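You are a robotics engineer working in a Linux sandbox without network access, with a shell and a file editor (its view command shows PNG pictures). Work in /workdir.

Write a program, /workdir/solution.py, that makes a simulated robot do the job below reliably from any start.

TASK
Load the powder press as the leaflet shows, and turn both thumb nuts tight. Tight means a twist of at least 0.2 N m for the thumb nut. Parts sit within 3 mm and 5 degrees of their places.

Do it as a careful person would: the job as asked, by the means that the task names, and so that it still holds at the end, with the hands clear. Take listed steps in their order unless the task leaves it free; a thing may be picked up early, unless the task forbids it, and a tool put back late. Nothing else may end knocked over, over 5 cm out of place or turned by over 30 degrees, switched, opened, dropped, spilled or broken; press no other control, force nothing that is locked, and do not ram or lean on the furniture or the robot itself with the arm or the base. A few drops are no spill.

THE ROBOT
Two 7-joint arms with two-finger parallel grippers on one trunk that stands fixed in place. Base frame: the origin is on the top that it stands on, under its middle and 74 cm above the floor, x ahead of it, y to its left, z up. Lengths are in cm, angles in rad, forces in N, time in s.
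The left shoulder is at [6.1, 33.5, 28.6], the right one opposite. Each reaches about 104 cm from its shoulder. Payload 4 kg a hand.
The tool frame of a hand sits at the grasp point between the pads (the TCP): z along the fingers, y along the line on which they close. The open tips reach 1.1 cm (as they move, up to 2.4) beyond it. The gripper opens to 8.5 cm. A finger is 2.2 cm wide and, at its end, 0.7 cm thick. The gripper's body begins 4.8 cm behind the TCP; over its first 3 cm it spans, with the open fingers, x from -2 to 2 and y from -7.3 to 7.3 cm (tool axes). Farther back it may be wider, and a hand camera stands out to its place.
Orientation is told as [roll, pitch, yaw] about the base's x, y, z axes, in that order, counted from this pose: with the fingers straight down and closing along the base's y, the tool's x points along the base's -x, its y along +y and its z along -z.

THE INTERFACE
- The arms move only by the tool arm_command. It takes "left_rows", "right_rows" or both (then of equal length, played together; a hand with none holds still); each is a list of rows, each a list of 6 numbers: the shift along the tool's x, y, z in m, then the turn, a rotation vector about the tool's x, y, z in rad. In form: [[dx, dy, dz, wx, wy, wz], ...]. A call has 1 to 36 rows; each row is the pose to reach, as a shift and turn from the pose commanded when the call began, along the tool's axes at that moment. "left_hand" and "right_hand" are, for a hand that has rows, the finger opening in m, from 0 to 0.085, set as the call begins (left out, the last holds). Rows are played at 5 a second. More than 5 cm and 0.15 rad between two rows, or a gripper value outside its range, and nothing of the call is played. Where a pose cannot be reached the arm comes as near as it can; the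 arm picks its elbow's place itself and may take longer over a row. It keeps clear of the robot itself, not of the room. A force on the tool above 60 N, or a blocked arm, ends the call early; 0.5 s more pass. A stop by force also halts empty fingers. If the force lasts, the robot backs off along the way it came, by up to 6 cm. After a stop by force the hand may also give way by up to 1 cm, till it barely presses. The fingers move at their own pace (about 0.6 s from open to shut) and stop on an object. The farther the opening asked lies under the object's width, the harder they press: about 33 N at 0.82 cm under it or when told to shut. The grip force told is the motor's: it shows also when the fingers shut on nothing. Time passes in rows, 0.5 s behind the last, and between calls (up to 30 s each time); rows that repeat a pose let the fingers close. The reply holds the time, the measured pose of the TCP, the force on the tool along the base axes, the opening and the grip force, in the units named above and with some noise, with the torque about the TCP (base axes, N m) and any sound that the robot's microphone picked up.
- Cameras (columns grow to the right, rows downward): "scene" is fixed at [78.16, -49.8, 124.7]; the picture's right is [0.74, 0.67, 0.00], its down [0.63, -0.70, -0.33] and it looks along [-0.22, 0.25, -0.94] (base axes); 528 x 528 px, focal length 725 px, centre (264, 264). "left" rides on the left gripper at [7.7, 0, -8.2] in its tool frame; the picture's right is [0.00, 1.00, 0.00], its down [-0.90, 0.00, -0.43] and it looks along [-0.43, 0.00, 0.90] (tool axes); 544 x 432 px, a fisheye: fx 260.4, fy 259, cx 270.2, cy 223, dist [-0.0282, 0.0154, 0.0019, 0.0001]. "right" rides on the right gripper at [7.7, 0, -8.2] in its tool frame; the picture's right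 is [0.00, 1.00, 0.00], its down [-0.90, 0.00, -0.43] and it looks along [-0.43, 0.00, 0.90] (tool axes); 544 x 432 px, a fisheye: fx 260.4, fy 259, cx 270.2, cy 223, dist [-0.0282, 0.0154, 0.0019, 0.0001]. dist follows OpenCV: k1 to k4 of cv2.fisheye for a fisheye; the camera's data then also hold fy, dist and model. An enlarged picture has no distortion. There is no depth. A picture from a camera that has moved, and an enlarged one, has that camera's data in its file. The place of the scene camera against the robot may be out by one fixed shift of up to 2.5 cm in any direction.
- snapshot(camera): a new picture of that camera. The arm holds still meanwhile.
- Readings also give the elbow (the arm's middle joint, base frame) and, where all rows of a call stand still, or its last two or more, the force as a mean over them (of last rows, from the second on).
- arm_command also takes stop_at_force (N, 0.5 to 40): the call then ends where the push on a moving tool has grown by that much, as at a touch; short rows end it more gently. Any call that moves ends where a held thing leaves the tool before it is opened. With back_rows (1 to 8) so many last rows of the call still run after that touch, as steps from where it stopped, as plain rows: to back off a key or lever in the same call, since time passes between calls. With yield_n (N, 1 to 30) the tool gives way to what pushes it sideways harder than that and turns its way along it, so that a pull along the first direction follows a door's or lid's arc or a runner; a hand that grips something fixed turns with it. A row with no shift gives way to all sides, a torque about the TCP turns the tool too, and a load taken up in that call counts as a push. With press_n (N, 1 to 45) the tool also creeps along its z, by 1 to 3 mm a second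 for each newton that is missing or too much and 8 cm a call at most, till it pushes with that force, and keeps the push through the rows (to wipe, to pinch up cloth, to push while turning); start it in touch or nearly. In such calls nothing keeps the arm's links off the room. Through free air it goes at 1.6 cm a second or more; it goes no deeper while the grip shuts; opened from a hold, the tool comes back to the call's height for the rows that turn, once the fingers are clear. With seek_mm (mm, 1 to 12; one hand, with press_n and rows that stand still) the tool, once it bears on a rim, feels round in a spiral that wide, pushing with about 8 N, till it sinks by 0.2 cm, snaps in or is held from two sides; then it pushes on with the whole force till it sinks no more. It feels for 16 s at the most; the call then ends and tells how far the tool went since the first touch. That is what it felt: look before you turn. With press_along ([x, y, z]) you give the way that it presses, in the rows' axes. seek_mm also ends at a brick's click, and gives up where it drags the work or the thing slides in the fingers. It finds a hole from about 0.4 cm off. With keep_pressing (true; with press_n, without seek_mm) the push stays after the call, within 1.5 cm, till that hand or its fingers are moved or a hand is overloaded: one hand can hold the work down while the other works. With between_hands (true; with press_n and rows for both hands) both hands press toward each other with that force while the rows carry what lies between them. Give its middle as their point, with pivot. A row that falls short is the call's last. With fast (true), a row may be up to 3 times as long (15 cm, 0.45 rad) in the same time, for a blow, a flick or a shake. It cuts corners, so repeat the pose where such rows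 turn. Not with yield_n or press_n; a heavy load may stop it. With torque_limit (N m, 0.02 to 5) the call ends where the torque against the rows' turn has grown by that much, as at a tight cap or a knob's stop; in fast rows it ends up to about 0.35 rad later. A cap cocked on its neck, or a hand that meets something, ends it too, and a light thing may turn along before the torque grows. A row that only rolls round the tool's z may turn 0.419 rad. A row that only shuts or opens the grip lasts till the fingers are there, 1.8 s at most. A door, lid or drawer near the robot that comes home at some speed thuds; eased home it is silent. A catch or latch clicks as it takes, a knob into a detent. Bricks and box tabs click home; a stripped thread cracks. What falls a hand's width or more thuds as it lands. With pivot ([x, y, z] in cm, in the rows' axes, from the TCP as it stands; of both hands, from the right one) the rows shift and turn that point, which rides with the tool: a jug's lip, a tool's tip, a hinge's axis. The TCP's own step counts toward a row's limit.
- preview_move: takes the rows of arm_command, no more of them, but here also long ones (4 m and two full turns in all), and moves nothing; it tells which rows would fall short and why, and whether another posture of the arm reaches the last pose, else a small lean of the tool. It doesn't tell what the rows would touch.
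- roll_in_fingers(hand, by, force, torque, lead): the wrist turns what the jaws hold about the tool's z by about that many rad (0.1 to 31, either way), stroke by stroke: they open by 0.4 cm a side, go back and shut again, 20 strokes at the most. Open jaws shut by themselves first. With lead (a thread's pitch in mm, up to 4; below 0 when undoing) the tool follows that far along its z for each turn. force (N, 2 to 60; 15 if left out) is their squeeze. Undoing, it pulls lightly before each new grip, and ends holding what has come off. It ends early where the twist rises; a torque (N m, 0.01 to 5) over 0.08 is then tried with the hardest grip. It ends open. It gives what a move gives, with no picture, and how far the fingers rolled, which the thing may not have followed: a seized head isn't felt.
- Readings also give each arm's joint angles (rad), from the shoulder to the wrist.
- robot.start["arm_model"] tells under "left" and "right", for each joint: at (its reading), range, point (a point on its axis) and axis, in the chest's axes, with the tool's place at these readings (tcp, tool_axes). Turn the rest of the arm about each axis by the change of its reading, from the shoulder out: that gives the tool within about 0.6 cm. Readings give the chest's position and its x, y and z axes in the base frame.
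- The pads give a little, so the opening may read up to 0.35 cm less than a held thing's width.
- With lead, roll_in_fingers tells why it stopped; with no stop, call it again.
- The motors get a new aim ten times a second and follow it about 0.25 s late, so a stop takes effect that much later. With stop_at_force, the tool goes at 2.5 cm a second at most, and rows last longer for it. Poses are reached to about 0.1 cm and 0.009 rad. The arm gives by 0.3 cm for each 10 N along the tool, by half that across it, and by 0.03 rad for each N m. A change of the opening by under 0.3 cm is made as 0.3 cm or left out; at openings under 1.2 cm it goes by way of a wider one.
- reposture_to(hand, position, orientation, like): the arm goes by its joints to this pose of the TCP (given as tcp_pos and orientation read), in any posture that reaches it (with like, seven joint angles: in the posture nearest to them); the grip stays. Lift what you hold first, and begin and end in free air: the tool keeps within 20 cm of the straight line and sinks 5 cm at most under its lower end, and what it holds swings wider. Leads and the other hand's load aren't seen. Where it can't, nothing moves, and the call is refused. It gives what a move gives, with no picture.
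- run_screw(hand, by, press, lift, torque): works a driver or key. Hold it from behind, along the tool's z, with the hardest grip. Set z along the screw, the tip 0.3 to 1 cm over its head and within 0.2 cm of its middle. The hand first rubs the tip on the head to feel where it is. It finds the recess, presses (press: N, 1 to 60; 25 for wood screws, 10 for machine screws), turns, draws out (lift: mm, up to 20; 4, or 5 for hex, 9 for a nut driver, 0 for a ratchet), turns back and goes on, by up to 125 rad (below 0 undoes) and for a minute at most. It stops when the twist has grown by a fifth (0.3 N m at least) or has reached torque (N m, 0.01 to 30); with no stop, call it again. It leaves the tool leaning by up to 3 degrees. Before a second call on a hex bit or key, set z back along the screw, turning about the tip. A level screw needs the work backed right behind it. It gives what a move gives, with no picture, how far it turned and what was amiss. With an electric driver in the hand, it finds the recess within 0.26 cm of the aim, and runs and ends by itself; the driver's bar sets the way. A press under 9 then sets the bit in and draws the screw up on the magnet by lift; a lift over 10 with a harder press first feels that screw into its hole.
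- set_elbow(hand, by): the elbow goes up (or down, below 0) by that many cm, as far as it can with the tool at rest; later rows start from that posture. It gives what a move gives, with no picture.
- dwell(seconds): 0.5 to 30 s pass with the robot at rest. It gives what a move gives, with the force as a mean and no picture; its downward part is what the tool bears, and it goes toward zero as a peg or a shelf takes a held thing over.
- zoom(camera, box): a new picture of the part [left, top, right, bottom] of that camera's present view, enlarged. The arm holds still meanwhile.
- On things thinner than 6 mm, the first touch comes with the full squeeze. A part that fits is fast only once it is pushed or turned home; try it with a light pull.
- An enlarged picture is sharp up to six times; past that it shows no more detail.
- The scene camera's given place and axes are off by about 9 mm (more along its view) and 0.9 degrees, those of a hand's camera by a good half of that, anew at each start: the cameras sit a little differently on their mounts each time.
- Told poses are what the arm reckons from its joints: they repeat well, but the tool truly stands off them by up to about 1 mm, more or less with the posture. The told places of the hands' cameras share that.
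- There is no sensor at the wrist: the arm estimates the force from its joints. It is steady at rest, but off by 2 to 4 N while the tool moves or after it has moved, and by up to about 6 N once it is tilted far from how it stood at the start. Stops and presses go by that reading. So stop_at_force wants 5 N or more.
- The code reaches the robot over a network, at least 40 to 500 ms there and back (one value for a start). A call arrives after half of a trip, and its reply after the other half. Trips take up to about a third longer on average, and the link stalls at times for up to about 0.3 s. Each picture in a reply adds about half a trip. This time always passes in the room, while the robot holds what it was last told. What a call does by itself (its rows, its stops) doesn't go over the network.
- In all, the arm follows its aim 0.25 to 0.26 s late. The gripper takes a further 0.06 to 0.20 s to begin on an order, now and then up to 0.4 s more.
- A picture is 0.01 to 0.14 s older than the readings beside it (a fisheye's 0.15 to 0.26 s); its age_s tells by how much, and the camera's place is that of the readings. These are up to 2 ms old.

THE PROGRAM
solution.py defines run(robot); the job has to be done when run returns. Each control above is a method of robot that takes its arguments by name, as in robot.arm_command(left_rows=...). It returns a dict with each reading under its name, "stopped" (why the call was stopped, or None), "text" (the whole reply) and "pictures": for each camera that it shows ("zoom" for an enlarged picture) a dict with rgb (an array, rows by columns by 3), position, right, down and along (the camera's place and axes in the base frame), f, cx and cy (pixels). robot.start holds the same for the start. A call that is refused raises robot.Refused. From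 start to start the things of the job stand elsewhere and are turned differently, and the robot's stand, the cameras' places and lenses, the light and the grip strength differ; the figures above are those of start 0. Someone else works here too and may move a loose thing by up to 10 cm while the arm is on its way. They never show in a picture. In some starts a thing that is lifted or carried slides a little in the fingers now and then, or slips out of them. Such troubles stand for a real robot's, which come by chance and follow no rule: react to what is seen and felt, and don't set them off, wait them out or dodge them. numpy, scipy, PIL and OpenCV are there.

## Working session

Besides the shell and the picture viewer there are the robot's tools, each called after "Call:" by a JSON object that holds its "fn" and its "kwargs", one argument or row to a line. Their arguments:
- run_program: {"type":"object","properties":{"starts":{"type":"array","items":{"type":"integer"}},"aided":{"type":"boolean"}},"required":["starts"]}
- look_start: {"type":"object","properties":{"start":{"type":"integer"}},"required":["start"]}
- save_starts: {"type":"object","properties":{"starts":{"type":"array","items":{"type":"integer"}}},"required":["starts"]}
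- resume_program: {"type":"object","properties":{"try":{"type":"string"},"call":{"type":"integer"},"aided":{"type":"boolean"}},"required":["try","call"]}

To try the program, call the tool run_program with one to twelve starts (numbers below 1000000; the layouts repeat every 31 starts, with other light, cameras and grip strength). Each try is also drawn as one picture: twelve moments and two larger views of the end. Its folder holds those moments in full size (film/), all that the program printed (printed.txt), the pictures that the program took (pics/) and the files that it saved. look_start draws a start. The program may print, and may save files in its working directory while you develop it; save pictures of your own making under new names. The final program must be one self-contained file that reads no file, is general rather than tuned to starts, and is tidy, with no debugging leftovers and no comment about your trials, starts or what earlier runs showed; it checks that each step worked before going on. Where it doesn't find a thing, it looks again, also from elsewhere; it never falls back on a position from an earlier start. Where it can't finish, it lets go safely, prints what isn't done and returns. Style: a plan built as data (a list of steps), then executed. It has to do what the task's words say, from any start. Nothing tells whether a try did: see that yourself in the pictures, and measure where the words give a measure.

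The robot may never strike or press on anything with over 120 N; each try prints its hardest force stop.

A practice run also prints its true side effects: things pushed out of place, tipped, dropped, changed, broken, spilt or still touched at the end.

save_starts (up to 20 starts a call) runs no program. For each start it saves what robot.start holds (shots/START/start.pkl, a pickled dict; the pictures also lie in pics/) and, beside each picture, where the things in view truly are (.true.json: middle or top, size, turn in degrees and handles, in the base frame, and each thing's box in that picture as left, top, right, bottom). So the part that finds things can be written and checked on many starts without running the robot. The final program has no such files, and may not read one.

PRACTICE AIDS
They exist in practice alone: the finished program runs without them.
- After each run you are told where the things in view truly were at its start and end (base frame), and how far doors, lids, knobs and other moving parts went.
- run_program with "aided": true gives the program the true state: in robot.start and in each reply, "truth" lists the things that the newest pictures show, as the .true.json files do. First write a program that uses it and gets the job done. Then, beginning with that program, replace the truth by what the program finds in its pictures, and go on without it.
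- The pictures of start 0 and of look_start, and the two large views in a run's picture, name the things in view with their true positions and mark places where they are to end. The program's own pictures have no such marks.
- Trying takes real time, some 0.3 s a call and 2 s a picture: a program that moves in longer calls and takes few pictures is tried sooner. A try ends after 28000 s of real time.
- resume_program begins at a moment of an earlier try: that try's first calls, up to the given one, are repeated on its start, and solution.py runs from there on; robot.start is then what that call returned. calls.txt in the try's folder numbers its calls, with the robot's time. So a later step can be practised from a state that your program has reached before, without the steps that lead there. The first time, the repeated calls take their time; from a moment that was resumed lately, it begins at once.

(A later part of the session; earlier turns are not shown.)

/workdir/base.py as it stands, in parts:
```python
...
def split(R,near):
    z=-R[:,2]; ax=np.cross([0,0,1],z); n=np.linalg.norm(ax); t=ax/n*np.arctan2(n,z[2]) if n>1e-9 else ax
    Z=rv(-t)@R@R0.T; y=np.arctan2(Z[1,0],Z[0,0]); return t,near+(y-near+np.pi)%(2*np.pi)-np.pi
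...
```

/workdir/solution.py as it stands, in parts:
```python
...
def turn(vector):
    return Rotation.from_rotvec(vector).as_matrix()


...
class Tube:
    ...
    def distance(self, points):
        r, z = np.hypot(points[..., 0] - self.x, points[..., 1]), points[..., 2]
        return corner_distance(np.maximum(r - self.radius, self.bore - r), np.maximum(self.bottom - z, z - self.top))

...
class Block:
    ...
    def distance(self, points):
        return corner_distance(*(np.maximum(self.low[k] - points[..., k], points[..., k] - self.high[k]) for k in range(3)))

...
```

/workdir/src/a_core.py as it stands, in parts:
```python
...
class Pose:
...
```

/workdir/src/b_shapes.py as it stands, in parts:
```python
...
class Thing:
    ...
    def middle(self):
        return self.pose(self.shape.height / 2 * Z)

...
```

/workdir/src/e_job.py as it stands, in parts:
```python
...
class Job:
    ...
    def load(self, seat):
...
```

Call:
{"fn": "run_program", "kwargs": {
  "starts": [137,1079,1087,1038,1004,1049,1012,1020,1111,1051,1027,1095],
  "aided": true
}}

```text
start 137: the program ran to its end; ended at 933 s after 451 calls; force stops 0; side effects: none; picture: runs/024_start137/film.png
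truly, at the start (base frame, cm): blush powder pan middle [39.7, -25.6, 1.3], turned 144.0 degrees; guide ring middle [37.0, -19.2, 1.8], turned 0.0 degrees; pressing tile middle [30.2, -19.3, 1.4], turned -103.0 degrees; plunger middle [77.7, -10.9, 2.0], turned 56.0 degrees; press bridge middle [56.6, -25.3, 2.1], turned 152.0 degrees; thumb nut middle [56.2, -33.1, 1.1], turned 128.0 degrees; thumb nut middle [76.4, -19.0, 1.6], turned 153.0 degrees; press leaflet middle [51.0, 12.2, 13.3], turned -4.0 degrees; press bed middle [50.5, -14.2, 5.1], turned 0.0 degrees; brown work board middle [50.5, -18.2, 0.9], turned 0.0 degrees
truly, at the end (base frame, cm): blush powder pan middle [50.6, -14.3, 2.8], turned 137.0 degrees; guide ring middle [50.6, -14.3, 3.6], turned -30.0 degrees; pressing tile middle [50.7, -14.3, 3.9], turned -133.0 degrees; plunger middle [50.6, -14.2, 5.7], turned 12.0 degrees; press bridge middle [50.5, -14.2, 7.6], turned 180.0 degrees; thumb nut middle [55.1, -14.3, 8.9], turned 77.0 degrees; thumb nut middle [45.9, -14.2, 8.9], turned 99.0 degrees; brown work board middle [50.5, -18.2, 0.9], turned 0.0 degrees; press bed middle [50.5, -14.2, 5.1], turned -1.0 degrees; press leaflet middle [51.0, 12.2, 13.3], turned -4.0 degrees
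 413  721.1 tight 0.495 [-4.603 -0.056  8.2  ]
 450  929.9 tight 0.504 [ 4.643 -0.062  8.2  ]
The press is loaded and both nuts are tight.

start 1079: the program ran to its end; ended at 1276 s after 514 calls; force stops 0; side effects: none; picture: runs/024_start1079/film.png
truly, at the start (base frame, cm): blush powder pan middle [37.1, -24.4, 1.3], turned -6.0 degrees; guide ring middle [44.4, -24.7, 1.8], turned -118.0 degrees; pressing tile middle [24.3, -23.1, 1.4], turned -114.0 degrees; plunger middle [66.5, -26.0, 2.0], turned -23.0 degrees; press bridge middle [56.3, -26.6, 2.0], turned 117.0 degrees; thumb nut middle [82.6, -12.9, 0.8], turned -1.0 degrees; thumb nut middle [75.1, -22.1, 1.6], turned 170.0 degrees; press leaflet middle [51.9, 11.3, 13.3], turned 1.0 degrees; press bed middle [50.5, -14.2, 5.1], turned 0.0 degrees; brown work board middle [50.5, -18.2, 0.9], turned 0.0 degrees
truly, at the end (base frame, cm): blush powder pan middle [50.6, -14.2, 2.8], turned -36.0 degrees; guide ring middle [50.5, -14.2, 3.6], turned -148.0 degrees; pressing tile middle [50.5, -14.1, 3.9], turned -173.0 degrees; plunger middle [50.5, -14.1, 5.7], turned -53.0 degrees; press bridge middle [50.5, -14.2, 7.6], turned 0.0 degrees; thumb nut middle [55.1, -14.3, 8.9], turned -49.0 degrees; thumb nut middle [45.9, -14.2, 8.9], turned 126.0 degrees; brown work board middle [50.5, -18.2, 0.9], turned 0.0 degrees; press bed middle [50.5, -14.2, 5.1], turned -1.0 degrees; press leaflet middle [51.9, 11.3, 13.3], turned 1.0 degrees
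  94  178.7 trouble put the ring over the pan it is no longer where it was
 458 1022.5 tight 0.471 [-4.601 -0.055  8.2  ]
 513 1268.8 tight 0.414 [ 4.606 -0.054  8.2  ]
The press is loaded and both nuts are tight.

start 1087: the program ran to its end; ended at 224 s after 137 calls; force stops 0; side effects: none; picture: runs/024_start1087/film.png
truly, at the start (base frame, cm): blush powder pan middle [36.2, -25.0, 1.3], turned 57.0 degrees; guide ring middle [36.8, -17.3, 1.8], turned -23.0 degrees; pressing tile middle [21.2, -20.5, 1.0], turned 139.0 degrees; plunger middle [82.3, -22.5, 1.2], turned -68.0 degrees; press bridge middle [56.9, -21.9, 1.4], turned -175.0 degrees; thumb nut middle [53.3, -34.6, 0.8], turned 180.0 degrees; thumb nut middle [68.8, -20.6, 1.6], turned 172.0 degrees; press leaflet middle [49.6, 12.6, 13.3], turned -12.0 degrees; press bed middle [50.5, -14.2, 5.1], turned 0.0 degrees; brown work board middle [50.5, -18.2, 0.9], turned 0.0 degrees
truly, at the end (base frame, cm): blush powder pan middle [50.5, -14.2, 2.8], turned 28.0 degrees; guide ring middle [31.5, -22.9, 1.8], turned -25.0 degrees; pressing tile middle [21.2, -20.5, 1.0], turned 139.0 degrees; plunger middle [82.3, -22.5, 1.2], turned -68.0 degrees; press bridge middle [56.9, -21.9, 1.4], turned -175.0 degrees; thumb nut middle [53.3, -34.6, 0.8], turned 180.0 degrees; thumb nut middle [68.8, -20.6, 1.6], turned 172.0 degrees; press bed middle [50.5, -14.2, 5.1], turned 0.0 degrees; brown work board middle [50.5, -18.2, 0.9], turned 0.0 degrees; press leaflet middle [49.6, 12.6, 13.3], turned -12.0 degrees
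  94  144.6 trouble put the ring over the pan it is no longer where it was
 101  153.2 trouble put the ring over the pan there is no room for the fingers
 108  165.7 trouble put the ring over the pan there is no room for the fingers
 115  178.4 trouble put the ring over the pan there is no room for the fingers
 122  191.5 trouble put the ring over the pan there is no room for the fingers
 129  204.7 trouble put the ring over the pan there is no room for the fingers
 136  216.8 trouble put the ring over the pan there is no room for the fingers
Could not put the ring over the pan: there is no room for the fingers.
Not done: put the ring over the pan; put the tile into the ring; put the plunger on the tile; put the bridge over the studs; put the first nut on its stud; put the second nut on its stud; turn the first nut tight; turn the second nut tight; take the hand clear.

start 1038: the program ran to its end; ended at 931 s after 468 calls; force stops 0; side effects: none; picture: runs/024_start1038/film.png
truly, at the start (base frame, cm): blush powder pan middle [42.0, -10.7, 1.3], turned 0.0 degrees; guide ring middle [42.9, -21.5, 1.8], turned 149.0 degrees; pressing tile middle [46.8, -31.0, 1.4], turned 90.0 degrees; plunger middle [63.3, -5.7, 2.0], turned -11.0 degrees; press bridge middle [60.9, -23.3, 2.0], turned 178.0 degrees; thumb nut middle [71.0, -6.2, 1.6], turned 42.0 degrees; thumb nut middle [79.5, -19.4, 1.6], turned 135.0 degrees; press leaflet middle [55.2, 10.3, 13.3], turned 4.0 degrees; press bed middle [55.5, -14.2, 5.1], turned 0.0 degrees; brown work board middle [55.5, -18.2, 0.9], turned 0.0 degrees
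truly, at the end (base frame, cm): blush powder pan middle [55.5, -14.2, 2.8], turned -29.0 degrees; guide ring middle [55.5, -14.2, 3.6], turned 120.0 degrees; pressing tile middle [55.5, -14.2, 3.9], turned 59.0 degrees; plunger middle [55.5, -14.2, 5.7], turned -41.0 degrees; press bridge middle [55.6, -14.3, 7.6], turned 179.0 degrees; thumb nut middle [60.1, -14.3, 8.9], turned -27.0 degrees; thumb nut middle [50.9, -14.2, 8.9], turned 83.0 degrees; brown work board middle [55.5, -18.2, 0.9], turned 0.0 degrees; press bed middle [55.5, -14.2, 5.1], turned -1.0 degrees; press leaflet middle [55.2, 10.3, 13.3], turned 4.0 degrees
 412  704.7 tight 0.385 [-4.602 -0.027  8.2  ]
 467  926.2 tight 0.386 [ 4.583 -0.061  8.2  ]
The press is loaded and both nuts are tight.

start 1004: the program ran to its end; ended at 979 s after 437 calls; force stops 0; side effects: none; picture: runs/024_start1004/film.png
truly, at the start (base frame, cm): blush powder pan middle [34.7, -25.5, 1.3], turned 85.0 degrees; guide ring middle [37.0, -19.2, 1.8], turned 0.0 degrees; pressing tile middle [27.6, -25.5, 1.4], turned -19.0 degrees; plunger middle [72.5, -8.0, 2.0], turned -81.0 degrees; press bridge middle [53.2, -23.6, 2.3], turned 10.0 degrees; thumb nut middle [46.3, -6.4, 1.6], turned -39.0 degrees; thumb nut middle [72.6, -18.8, 1.6], turned -142.0 degrees; press leaflet middle [54.9, 12.6, 13.3], turned 0.0 degrees; press bed middle [50.5, -14.2, 5.1], turned 0.0 degrees; brown work board middle [50.5, -18.2, 0.9], turned 0.0 degrees
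truly, at the end (base frame, cm): blush powder pan middle [50.6, -14.2, 2.8], turned 25.0 degrees; guide ring middle [50.6, -14.2, 3.6], turned -29.0 degrees; pressing tile middle [50.6, -14.2, 3.9], turned -63.0 degrees; plunger middle [50.7, -14.2, 5.7], turned -125.0 degrees; press bridge middle [50.6, -14.3, 7.6], turned -1.0 degrees; thumb nut middle [55.1, -14.3, 8.9], turned -22.0 degrees; thumb nut middle [45.9, -14.2, 8.9], turned 177.0 degrees; brown work board middle [50.5, -18.2, 0.9], turned 0.0 degrees; press bed middle [50.5, -14.2, 5.1], turned 0.0 degrees; press leaflet middle [54.9, 12.6, 13.3], turned 0.0 degrees
 381  741.1 tight 0.356 [-4.617  0.017  8.2  ]
 436  974.3 tight 0.277 [ 4.6  -0.05  8.2 ]
The press is loaded and both nuts are tight.

start 1049: the program ran to its end; ended at 1016 s after 501 calls; force stops 0; side effects: none; picture: runs/024_start1049/film.png
truly, at the start (base frame, cm): blush powder pan middle [37.0, -10.7, 1.3], turned 0.0 degrees; guide ring middle [40.5, -23.8, 1.8], turned -162.0 degrees; pressing tile middle [45.2, -5.2, 1.4], turned -159.0 degrees; plunger middle [48.8, -31.5, 2.0], turned -13.0 degrees; press bridge middle [55.0, -23.1, 1.9], turned 180.0 degrees; thumb nut middle [71.1, -5.7, 1.6], turned -131.0 degrees; thumb nut middle [69.6, -20.9, 1.6], turned 55.0 degrees; press leaflet middle [53.3, 10.7, 13.3], turned -1.0 degrees; brown work board middle [50.5, -18.2, 0.9], turned 0.0 degrees; press bed middle [50.5, -14.2, 5.1], turned 0.0 degrees
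truly, at the end (base frame, cm): blush powder pan middle [50.5, -14.2, 2.8], turned -29.0 degrees; guide ring middle [50.5, -14.2, 3.6], turned 169.0 degrees; pressing tile middle [50.6, -14.2, 3.9], turned 171.0 degrees; plunger middle [50.5, -14.2, 5.7], turned -43.0 degrees; press bridge middle [50.5, -14.2, 7.6], turned 179.0 degrees; thumb nut middle [55.1, -14.3, 8.9], turned 172.0 degrees; thumb nut middle [45.9, -14.2, 8.9], turned 15.0 degrees; brown work board middle [50.5, -18.2, 0.9], turned 0.0 degrees; press bed middle [50.5, -14.2, 5.1], turned -1.0 degrees; press leaflet middle [53.3, 10.7, 13.3], turned -1.0 degrees
  94  135.6 trouble put the ring over the pan it is no longer where it was
 445  783.5 tight 0.298 [-4.578  0.     8.117]
 500 1011.4 tight 0.303 [ 4.598 -0.06   8.2  ]
The press is loaded and both nuts are tight.

start 1012: the program ran to its end; ended at 995 s after 435 calls; force stops 0; side effects: none; picture: runs/024_start1012/film.png
truly, at the start (base frame, cm): blush powder pan middle [42.0, -10.7, 1.3], turned 0.0 degrees; guide ring middle [43.3, -18.6, 1.8], turned -56.0 degrees; pressing tile middle [42.9, -27.0, 1.4], turned 54.0 degrees; plunger middle [69.1, -25.3, 2.0], turned -151.0 degrees; press bridge middle [58.8, -26.4, 2.4], turned 68.0 degrees; thumb nut middle [50.3, -27.2, 1.6], turned 68.0 degrees; thumb nut middle [79.8, -20.7, 1.6], turned 41.0 degrees; press leaflet middle [54.7, 10.6, 13.3], turned -5.0 degrees; press bed middle [55.5, -14.2, 5.1], turned 0.0 degrees; brown work board middle [55.5, -18.2, 0.9], turned 0.0 degrees
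truly, at the end (base frame, cm): blush powder pan middle [55.6, -14.2, 2.8], turned -29.0 degrees; guide ring middle [55.6, -14.3, 3.6], turned -85.0 degrees; pressing tile middle [55.6, -14.2, 3.9], turned 24.0 degrees; plunger middle [55.6, -14.2, 5.7], turned -179.0 degrees; press bridge middle [55.4, -14.3, 7.6], turned -1.0 degrees; thumb nut middle [50.9, -14.2, 8.9], turned 29.0 degrees; thumb nut middle [60.1, -14.3, 8.9], turned -8.0 degrees; brown work board middle [55.5, -18.2, 0.9], turned 0.0 degrees; press bed middle [55.5, -14.2, 5.1], turned -1.0 degrees; press leaflet middle [54.7, 10.6, 13.3], turned -5.0 degrees
 379  741.4 tight 0.347 [-4.601 -0.067  8.2  ]
 434  989.1 tight 0.260 [ 4.595 -0.065  8.2  ]
The press is loaded and both nuts are tight.

start 1020: the program ran to its end; ended at 990 s after 435 calls; force stops 0; side effects: none; picture: runs/024_start1020/film.png
truly, at the start (base frame, cm): blush powder pan middle [42.0, -14.6, 1.3], turned -146.0 degrees; guide ring middle [43.3, -26.5, 1.8], turned 123.0 degrees; pressing tile middle [33.1, -23.3, 1.4], turned 152.0 degrees; plunger middle [69.9, -16.2, 2.0], turned 46.0 degrees; press bridge middle [57.4, -25.5, 2.4], turned -175.0 degrees; thumb nut middle [63.0, -31.7, 1.6], turned -71.0 degrees; thumb nut middle [79.6, -15.3, 1.6], turned -109.0 degrees; press leaflet middle [56.7, 10.8, 13.3], turned 5.0 degrees; press bed middle [55.5, -14.2, 5.1], turned 0.0 degrees; brown work board middle [55.5, -18.2, 0.9], turned 0.0 degrees
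truly, at the end (base frame, cm): blush powder pan middle [55.5, -14.1, 2.8], turned -174.0 degrees; guide ring middle [55.5, -14.1, 3.6], turned 86.0 degrees; pressing tile middle [55.5, -14.2, 3.9], turned 121.0 degrees; plunger middle [55.5, -14.2, 5.7], turned 14.0 degrees; press bridge middle [55.6, -14.2, 7.6], turned 180.0 degrees; thumb nut middle [50.9, -14.2, 8.9], turned -112.0 degrees; thumb nut middle [60.1, -14.2, 8.9], turned -165.0 degrees; brown work board middle [55.5, -18.2, 0.9], turned 0.0 degrees; press bed middle [55.5, -14.2, 5.1], turned 0.0 degrees; press leaflet middle [56.7, 10.8, 13.3], turned 5.0 degrees
 379  747.3 tight 0.322 [-4.613 -0.043  8.2  ]
 434  983.9 tight 0.314 [ 4.59  -0.061  8.2  ]
The press is loaded and both nuts are tight.

start 1111: the program ran to its end; ended at 1124 s after 506 calls; force stops 0; side effects: none; picture: runs/024_start1111/film.png
truly, at the start (base frame, cm): blush powder pan middle [37.0, -10.7, 1.3], turned 0.0 degrees; guide ring middle [40.5, -23.8, 1.8], turned -162.0 degrees; pressing tile middle [45.2, -5.2, 1.4], turned -159.0 degrees; plunger middle [48.8, -31.5, 2.0], turned -13.0 degrees; press bridge middle [55.0, -23.0, 1.9], turned 180.0 degrees; thumb nut middle [71.1, -5.7, 1.6], turned -131.0 degrees; thumb nut middle [69.6, -20.9, 1.6], turned 55.0 degrees; press leaflet middle [53.3, 10.7, 13.3], turned -1.0 degrees; press bed middle [50.5, -14.2, 5.1], turned 0.0 degrees; brown work board middle [50.5, -18.2, 0.9], turned 0.0 degrees
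truly, at the end (base frame, cm): blush powder pan middle [50.5, -14.2, 2.8], turned -29.0 degrees; guide ring middle [50.5, -14.2, 3.6], turned 168.0 degrees; pressing tile middle [50.5, -14.1, 3.9], turned 172.0 degrees; plunger middle [50.6, -14.2, 5.7], turned -15.0 degrees; press bridge middle [50.6, -14.2, 7.6], turned 179.0 degrees; thumb nut middle [55.1, -14.3, 8.9], turned 167.0 degrees; thumb nut middle [45.9, -14.2, 8.9], turned 10.0 degrees; brown work board middle [50.5, -18.2, 0.9], turned 0.0 degrees; press bed middle [50.5, -14.2, 5.1], turned -1.0 degrees; press leaflet middle [53.3, 10.7, 13.3], turned -1.0 degrees
 183  298.8 trouble put the plunger on the tile stopped in row 4 (right hand): the held thing left the tool; the comma
 450  880.9 tight 0.448 [-4.598 -0.069  8.2  ]
 505 1118.7 tight 0.435 [ 4.6   -0.062  8.2  ]
The press is loaded and both nuts are tight.

start 1051: the program ran to its end; ended at 1038 s after 435 calls; force stops 0; side effects: none; picture: runs/024_start1051/film.png
truly, at the start (base frame, cm): blush powder pan middle [42.0, -14.6, 1.3], turned -146.0 degrees; guide ring middle [43.3, -26.5, 1.8], turned 123.0 degrees; pressing tile middle [33.1, -23.3, 1.4], turned 152.0 degrees; plunger middle [69.9, -16.2, 2.0], turned 46.0 degrees; press bridge middle [57.4, -25.5, 2.4], turned -176.0 degrees; thumb nut middle [63.0, -31.7, 1.6], turned -71.0 degrees; thumb nut middle [79.6, -15.3, 1.6], turned -109.0 degrees; press leaflet middle [56.7, 10.7, 13.3], turned 5.0 degrees; press bed middle [55.5, -14.2, 5.1], turned 0.0 degrees; brown work board middle [55.5, -18.2, 0.9], turned 0.0 degrees
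truly, at the end (base frame, cm): blush powder pan middle [55.5, -14.2, 2.8], turned -174.0 degrees; guide ring middle [55.5, -14.2, 3.6], turned 93.0 degrees; pressing tile middle [55.5, -14.1, 3.9], turned 124.0 degrees; plunger middle [55.5, -14.3, 5.7], turned 17.0 degrees; press bridge middle [55.5, -14.2, 7.6], turned 180.0 degrees; thumb nut middle [50.9, -14.2, 8.9], turned -116.0 degrees; thumb nut middle [60.1, -14.2, 8.9], turned -166.0 degrees; brown work board middle [55.5, -18.2, 0.9], turned 0.0 degrees; press bed middle [55.5, -14.2, 5.1], turned 0.0 degrees; press leaflet middle [56.7, 10.7, 13.3], turned 5.0 degrees
 379  790.2 tight 0.411 [-4.571 -0.082  8.2  ]
 434 1032.4 tight 0.343 [ 4.615 -0.076  8.2  ]
The press is loaded and both nuts are tight.

start 1027: the program ran to its end; ended at 982 s after 486 calls; force stops 0; side effects: none; picture: runs/024_start1027/film.png
truly, at the start (base frame, cm): blush powder pan middle [37.0, -10.7, 1.3], turned 0.0 degrees; guide ring middle [37.0, -19.2, 1.8], turned 0.0 degrees; pressing tile middle [22.1, -18.6, 1.3], turned 39.0 degrees; plunger middle [77.8, -13.9, 2.0], turned 11.0 degrees; press bridge middle [46.2, -26.5, 2.1], turned 89.0 degrees; thumb nut middle [69.7, -6.2, 1.6], turned -108.0 degrees; thumb nut middle [75.7, -19.8, 1.6], turned -110.0 degrees; press leaflet middle [52.1, 11.1, 13.3], turned -7.0 degrees; press bed middle [50.5, -14.2, 5.1], turned 0.0 degrees; brown work board middle [50.5, -18.2, 0.9], turned 0.0 degrees
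truly, at the end (base frame, cm): blush powder pan middle [50.5, -14.3, 2.8], turned -30.0 degrees; guide ring middle [50.5, -14.3, 3.6], turned -29.0 degrees; pressing tile middle [50.5, -14.4, 3.9], turned 8.0 degrees; plunger middle [50.6, -14.3, 5.7], turned -34.0 degrees; press bridge middle [50.4, -14.2, 7.6], turned -1.0 degrees; thumb nut middle [55.1, -14.3, 8.9], turned -153.0 degrees; thumb nut middle [45.9, -14.2, 8.9], turned -163.0 degrees; brown work board middle [50.5, -18.2, 0.9], turned 0.0 degrees; press bed middle [50.5, -14.2, 5.1], turned -1.0 degrees; press leaflet middle [52.1, 11.1, 13.3], turned -7.0 degrees
 446  768.8 tight 0.404 [-4.6    0.019  8.2  ]
 485  978.3 tight 0.474 [ 4.63  -0.048  8.2  ]
The press is loaded and both nuts are tight.

start 1095: the program ran to its end; ended at 1065 s after 461 calls; force stops 0; side effects: none; picture: runs/024_start1095/film.png
truly, at the start (base frame, cm): blush powder pan middle [37.3, -12.8, 1.3], turned 147.0 degrees; guide ring middle [37.0, -19.2, 1.8], turned 0.0 degrees; pressing tile middle [21.9, -21.7, 1.2], turned -20.0 degrees; plunger middle [46.5, -34.5, 1.2], turned 107.0 degrees; press bridge middle [52.5, -22.6, 1.9], turned 171.0 degrees; thumb nut middle [57.9, -30.8, 1.6], turned 177.0 degrees; thumb nut middle [71.8, -17.4, 1.6], turned -34.0 degrees; press leaflet middle [46.1, 10.5, 13.3], turned 8.0 degrees; brown work board middle [50.5, -18.2, 0.9], turned 0.0 degrees; press bed middle [50.5, -14.2, 5.1], turned 0.0 degrees
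truly, at the end (base frame, cm): blush powder pan middle [50.6, -14.2, 2.8], turned 171.0 degrees; guide ring middle [50.5, -14.2, 3.6], turned -29.0 degrees; pressing tile middle [50.5, -14.1, 3.9], turned -48.0 degrees; plunger middle [50.5, -14.2, 5.7], turned 78.0 degrees; press bridge middle [50.5, -14.3, 7.6], turned 180.0 degrees; thumb nut middle [45.9, -14.2, 8.9], turned 134.0 degrees; thumb nut middle [55.1, -14.3, 8.9], turned -77.0 degrees; brown work board middle [50.5, -18.2, 0.9], turned 0.0 degrees; press bed middle [50.5, -14.2, 5.1], turned 0.0 degrees; press leaflet middle [46.1, 10.5, 13.3], turned 8.0 degrees
 423  846.9 tight 0.466 [-4.584  0.017  8.2  ]
 460 1061.6 tight 0.489 [ 4.629 -0.059  8.2  ]
The press is loaded and both nuts are tight.
```

```bash
cd /workdir; sed -n '/step put the ring/,$p' runs/024_start1087/notes.txt | cut -c1-200 | head -24; cat pv.py; python3 pv.py 024_start1087 96 97 98 99 100 101 2>&1 | tail -3
```

```text
  74  114.2 step put the ring over the pan
  90  137.0 measure ring [ 36.861 -17.221   0.797] 0.002 0.813 True
  90  137.0 grip ring [ 36.858 -17.225   3.476] (np.float64(3.141592653589793), array([ 0.002, -0.001,  0.   ])) 6.199 0.001
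  94  144.6 last look [ 0.026 -0.006  0.   ] 0.030
  94  144.6 trouble put the ring over the pan it is no longer where it was
  95  147.1 step put the ring over the pan
 101  153.2 measure ring [ 50.724 -14.666   0.746] 0.327 0.473 True
 101  153.2 trouble put the ring over the pan there is no room for the fingers
 102  160.0 step put the ring over the pan
 108  165.7 measure ring [ 49.859 -13.745   0.565] 0.401 0.483 True
 108  165.7 trouble put the ring over the pan there is no room for the fingers
 109  172.8 step put the ring over the pan
 115  178.4 measure ring [ 51.058 -14.56    0.811] 0.352 0.480 True
 115  178.4 trouble put the ring over the pan there is no room for the fingers
 116  185.7 step put the ring over the pan
 122  191.5 measure ring [ 51.047 -14.33    0.886] 0.284 0.459 True
 122  191.5 trouble put the ring over the pan there is no room for the fingers
 123  198.8 step put the ring over the pan
 129  204.7 measure ring [ 49.763 -13.878   0.64 ] 0.436 0.476 True
 129  204.7 trouble put the ring over the pan there is no room for the fingers
 130  211.1 step put the ring over the pan
 136  216.8 measure ring [ 50.155 -13.428   0.594] 0.421 0.490 True
 136  216.8 trouble put the ring over the pan there is no room for the fingers
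# usage: pv.py run call call ...
from dev import *
L=load(sys.argv[1]); want=[int(a) for a in sys.argv[2:]]
n=0; ims={}
for name,a,o in L:
    if name in('note','start'): continue
    n+=1
    if n in want and o.get('pictures'): ims[n]=list(o['pictures'].values())[0]['rgb']
print(list(ims))
grid(list(ims.values()),3 if len(ims)>4 else 2,520 if len(ims)>4 else 640)
    L=pickle.load(open(path+'/log.pkl','rb'))
                  ~~~~^^^^^^^^^^^^^^^^^^^^^^
FileNotFoundError: [Errno 2] No such file or directory: '024_start1087/log.pkl'
```

```bash
cd /workdir; python3 pv.py runs/024_start1087 98 101 105 108; python3 - <<'E'
# all accepted 'measure' results against the truth
import pickle,glob,numpy as np
np.set_printoptions(precision=2,suppress=True,linewidth=200)
rows=[]
for r in sorted(glob.glob('runs/01[2367]_*/log.pkl')+glob.glob('runs/024_*/log.pkl')):
    log=pickle.load(open(r,'rb')); truth=None
    for e in log:
        if e[0]!='note':
            if e[2].get('truth'): truth=e[2]['truth']
            continue
        a=e[1]
        if a[0]=='measure':
            import solution as S
            sh={s.name:s for s in S.PARTS}[a[1]]; th=S.Thing(sh,S.Pose(*a[-1]))
            d=min([np.linalg.norm(np.array(t['centre'])-th.middle) for t in truth if t['name'].endswith(a[1])]+[99])
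            rows.append((a[1],d,a[4],a[5],th.middle[2],r[5:-8]))
for n in ('pan','ring','tile','plunger','bridge','nut'):
    good=[x[2] for x in rows if x[0]==n and x[1]<0.6]; bad=[(round(x[2],2),bool(x[3]),round(float(x[1]),1),x[5]) for x in rows if x[0]==n and x[1]>=0.6]
    print(n,len(good),np.sort(good)[:6],'| wrong:',sorted(bad,reverse=True)[:10])
E
```

```text
[98, 101, 105, 108]
pan 50 [0.821 0.834 0.849 0.85  0.851 0.853] | wrong: []
ring 53 [0.681 0.696 0.738 0.743 0.782 0.785] | wrong: [(0.49, True, 20.9, '024_start1087'), (0.48, True, 21.1, '024_start1087'), (0.48, True, 20.7, '024_start1087'), (0.48, True, 20.7, '024_start1087'), (0.47, True, 20.9, '024_start1087'), (0.46, True, 21.2, '024_start1087'), (0.44, True, 11.3, '017_start152'), (0.43, True, 21.3, '024_start1049'), (0.37, True, 15.9, '024_start1079')]
tile 58 [0.646 0.657 0.715 0.728 0.739 0.764] | wrong: [(0.77, False, 22.5, '013_start82'), (0.76, False, 29.9, '012_start6'), (0.76, False, 24.1, '012_start6'), (0.72, False, 34.8, '016_start117')]
plunger 59 [0.662 0.678 0.688 0.691 0.695 0.714] | wrong: [(0.46, False, 17.9, '024_start1111'), (0.4, True, 9.2, '012_start5'), (0.32, True, 11.1, '012_start5'), (0.14, True, 43.0, '012_start6'), (0.12, True, 16.4, '012_start6'), (0.11, True, 12.2, '012_start6'), (0.09, True, 25.7, '012_start6')]
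bridge 65 [0.847 0.853 0.854 0.855 0.856 0.858] | wrong: [(0.47, False, 14.3, '013_start5'), (0.43, False, 17.7, '016_start96'), (0.39, False, 14.9, '013_start76')]
nut 105 [0.654 0.699 0.702 0.708 0.715 0.746] | wrong: [(0.47, False, 9.0, '013_start82'), (0.46, False, 19.9, '013_start71'), (0.44, False, 19.9, '013_start71'), (0.44, False, 15.9, '016_start111'), (0.42, False, 9.1, '016_start96')]
```

View /workdir/pics/m1.png

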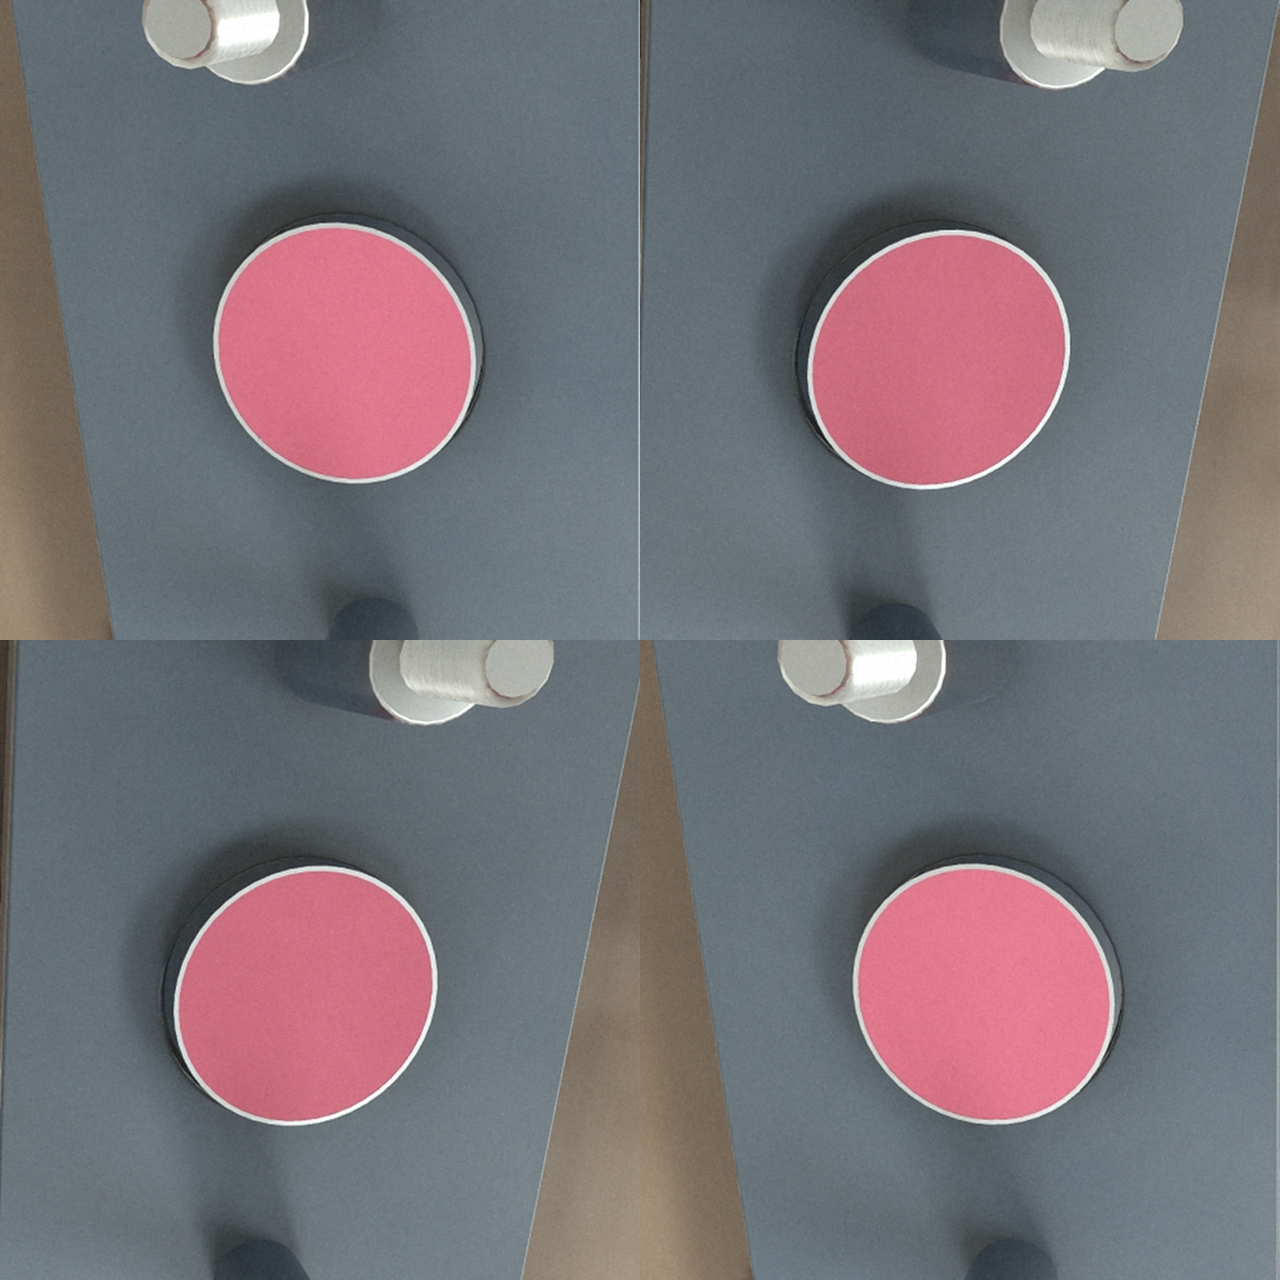

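```bash
cd /workdir; cat > t19.py <<'E'
import pickle,glob,numpy as np
import solution as S
np.set_printoptions(precision=2,suppress=True,linewidth=200)
Q={}; SH={s.name:s for s in S.PARTS}
def thing(t):
    sh=SH.get(t['name'].split()[-1]) or S.BED
    return S.Thing(sh,S.Pose(np.array(t['centre'])-(sh.height/2 if sh is not S.BED else 5.1)*S.Z,S.turn(np.radians(t['yaw'])*S.Z)))
for r in sorted(glob.glob('runs/01[02367]_*/log.pkl')+glob.glob('runs/024_*/log.pkl')):
    log=pickle.load(open(r,'rb')); known={}; T=None; first=None; pend=None
    for e in log:
        if e[0]!='note':
            if e[2].get('truth'):
                T=e[2]['truth']
                for t in T:
                    if 'nut' not in t['name']: known[t['name']]=t
            continue
        a=e[1]
        if r[5:8]>='013':
            if a[0]=='feel': Q.setdefault('feel '+a[1],[]).append(a[5])
            if a[0]=='inspect': Q.setdefault('inspect',[]).append(a[4])
            if a[0]=='last look': Q.setdefault('last',[]).append(a[2]); Q.setdefault('lastshift',[]).append(-np.linalg.norm(a[1]))
            if a[0]=='bed': Q.setdefault('bed',[]).append(a[3])
            if a[0]=='calibrated': Q.setdefault('cal',[]).append(a[5].mean())
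        if a[0]=='grip':
            if pend is not None:
                p=np.array(a[2]); others=[thing(t) for n,t in known.items() if (n.split()[-1] in SH or 'bed' in n) and not n.endswith(a[1])]
                gap=min(o.distance(np.r_[p[:2],o.middle[2] if o.shape is not S.BED else 2][None]).min() for o in others)-SH[a[1]].radius
                print('moved',r[5:-8],a[1],pend[:2],'->',p[:2],'gap to others %.1f'%gap); pend=None
            last=np.array(a[2])
        if a[0]=='trouble' and 'no longer' in a[2]: pend=last
for k,v in Q.items(): print(k,len(v),np.sort(v)[:14])
E
python3 t19.py
```

```text
moved 012_start0 ring [ 39.45 -23.27] -> [ 33.94 -23.41] gap to others 7.9
moved 012_start25 nut [ 75.01 -22.09] -> [ 74.89 -16.52] gap to others 16.1
moved 013_start82 tile [ 42.85 -27.03] -> [ 36.18 -25.9 ] gap to others 12.8
moved 016_start117 tile [ 21.68 -13.47] -> [ 16.5  -17.21] gap to others 22.9
moved 017_start152 ring [ 43.22 -26.42] -> [ 45.35 -19.54] gap to others 1.0
moved 024_start1049 ring [ 40.4 -23.8] -> [ 31.29 -23.48] gap to others 10.9
moved 024_start1079 ring [ 44.35 -24.82] -> [ 36.85 -23.27] gap to others 5.9
cal 41 [0.83 0.83 0.85 0.85 0.85 0.86 0.86 0.86 0.86 0.86 0.86 0.87 0.87 0.87]
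last 319 [0.   0.   0.   0.01 0.03 0.03 0.5  0.68 0.68 0.7  0.7  0.72 0.72 0.72]
lastshift 319 [-0.18 -0.17 -0.09 -0.09 -0.08 -0.08 -0.08 -0.06 -0.06 -0.06 -0.06 -0.05 -0.05 -0.05]
feel pan 166 [0.87 0.88 0.88 0.88 0.89 0.89 0.89 0.89 0.89 0.89 0.89 0.9  0.9  0.9 ]
bed 975 [0.63 0.69 0.69 0.69 0.69 0.7  0.72 0.73 0.74 0.74 0.74 0.74 0.75 0.75]
inspect 402 [0.7  0.72 0.72 0.72 0.73 0.73 0.74 0.74 0.75 0.75 0.75 0.75 0.75 0.75]
feel ring 160 [0.71 0.71 0.71 0.73 0.73 0.74 0.75 0.75 0.75 0.75 0.75 0.75 0.76 0.76]
feel tile 170 [0.74 0.76 0.76 0.76 0.77 0.77 0.8  0.83 0.83 0.84 0.84 0.84 0.84 0.85]
feel plunger 165 [0.68 0.69 0.69 0.72 0.74 0.75 0.77 0.77 0.78 0.78 0.78 0.78 0.78 0.79]
feel bridge 189 [0.76 0.76 0.77 0.77 0.78 0.78 0.78 0.78 0.78 0.79 0.79 0.79 0.79 0.79]
feel nut 338 [0.75 0.76 0.77 0.77 0.78 0.78 0.78 0.78 0.79 0.8  0.8  0.81 0.81 0.81]
```

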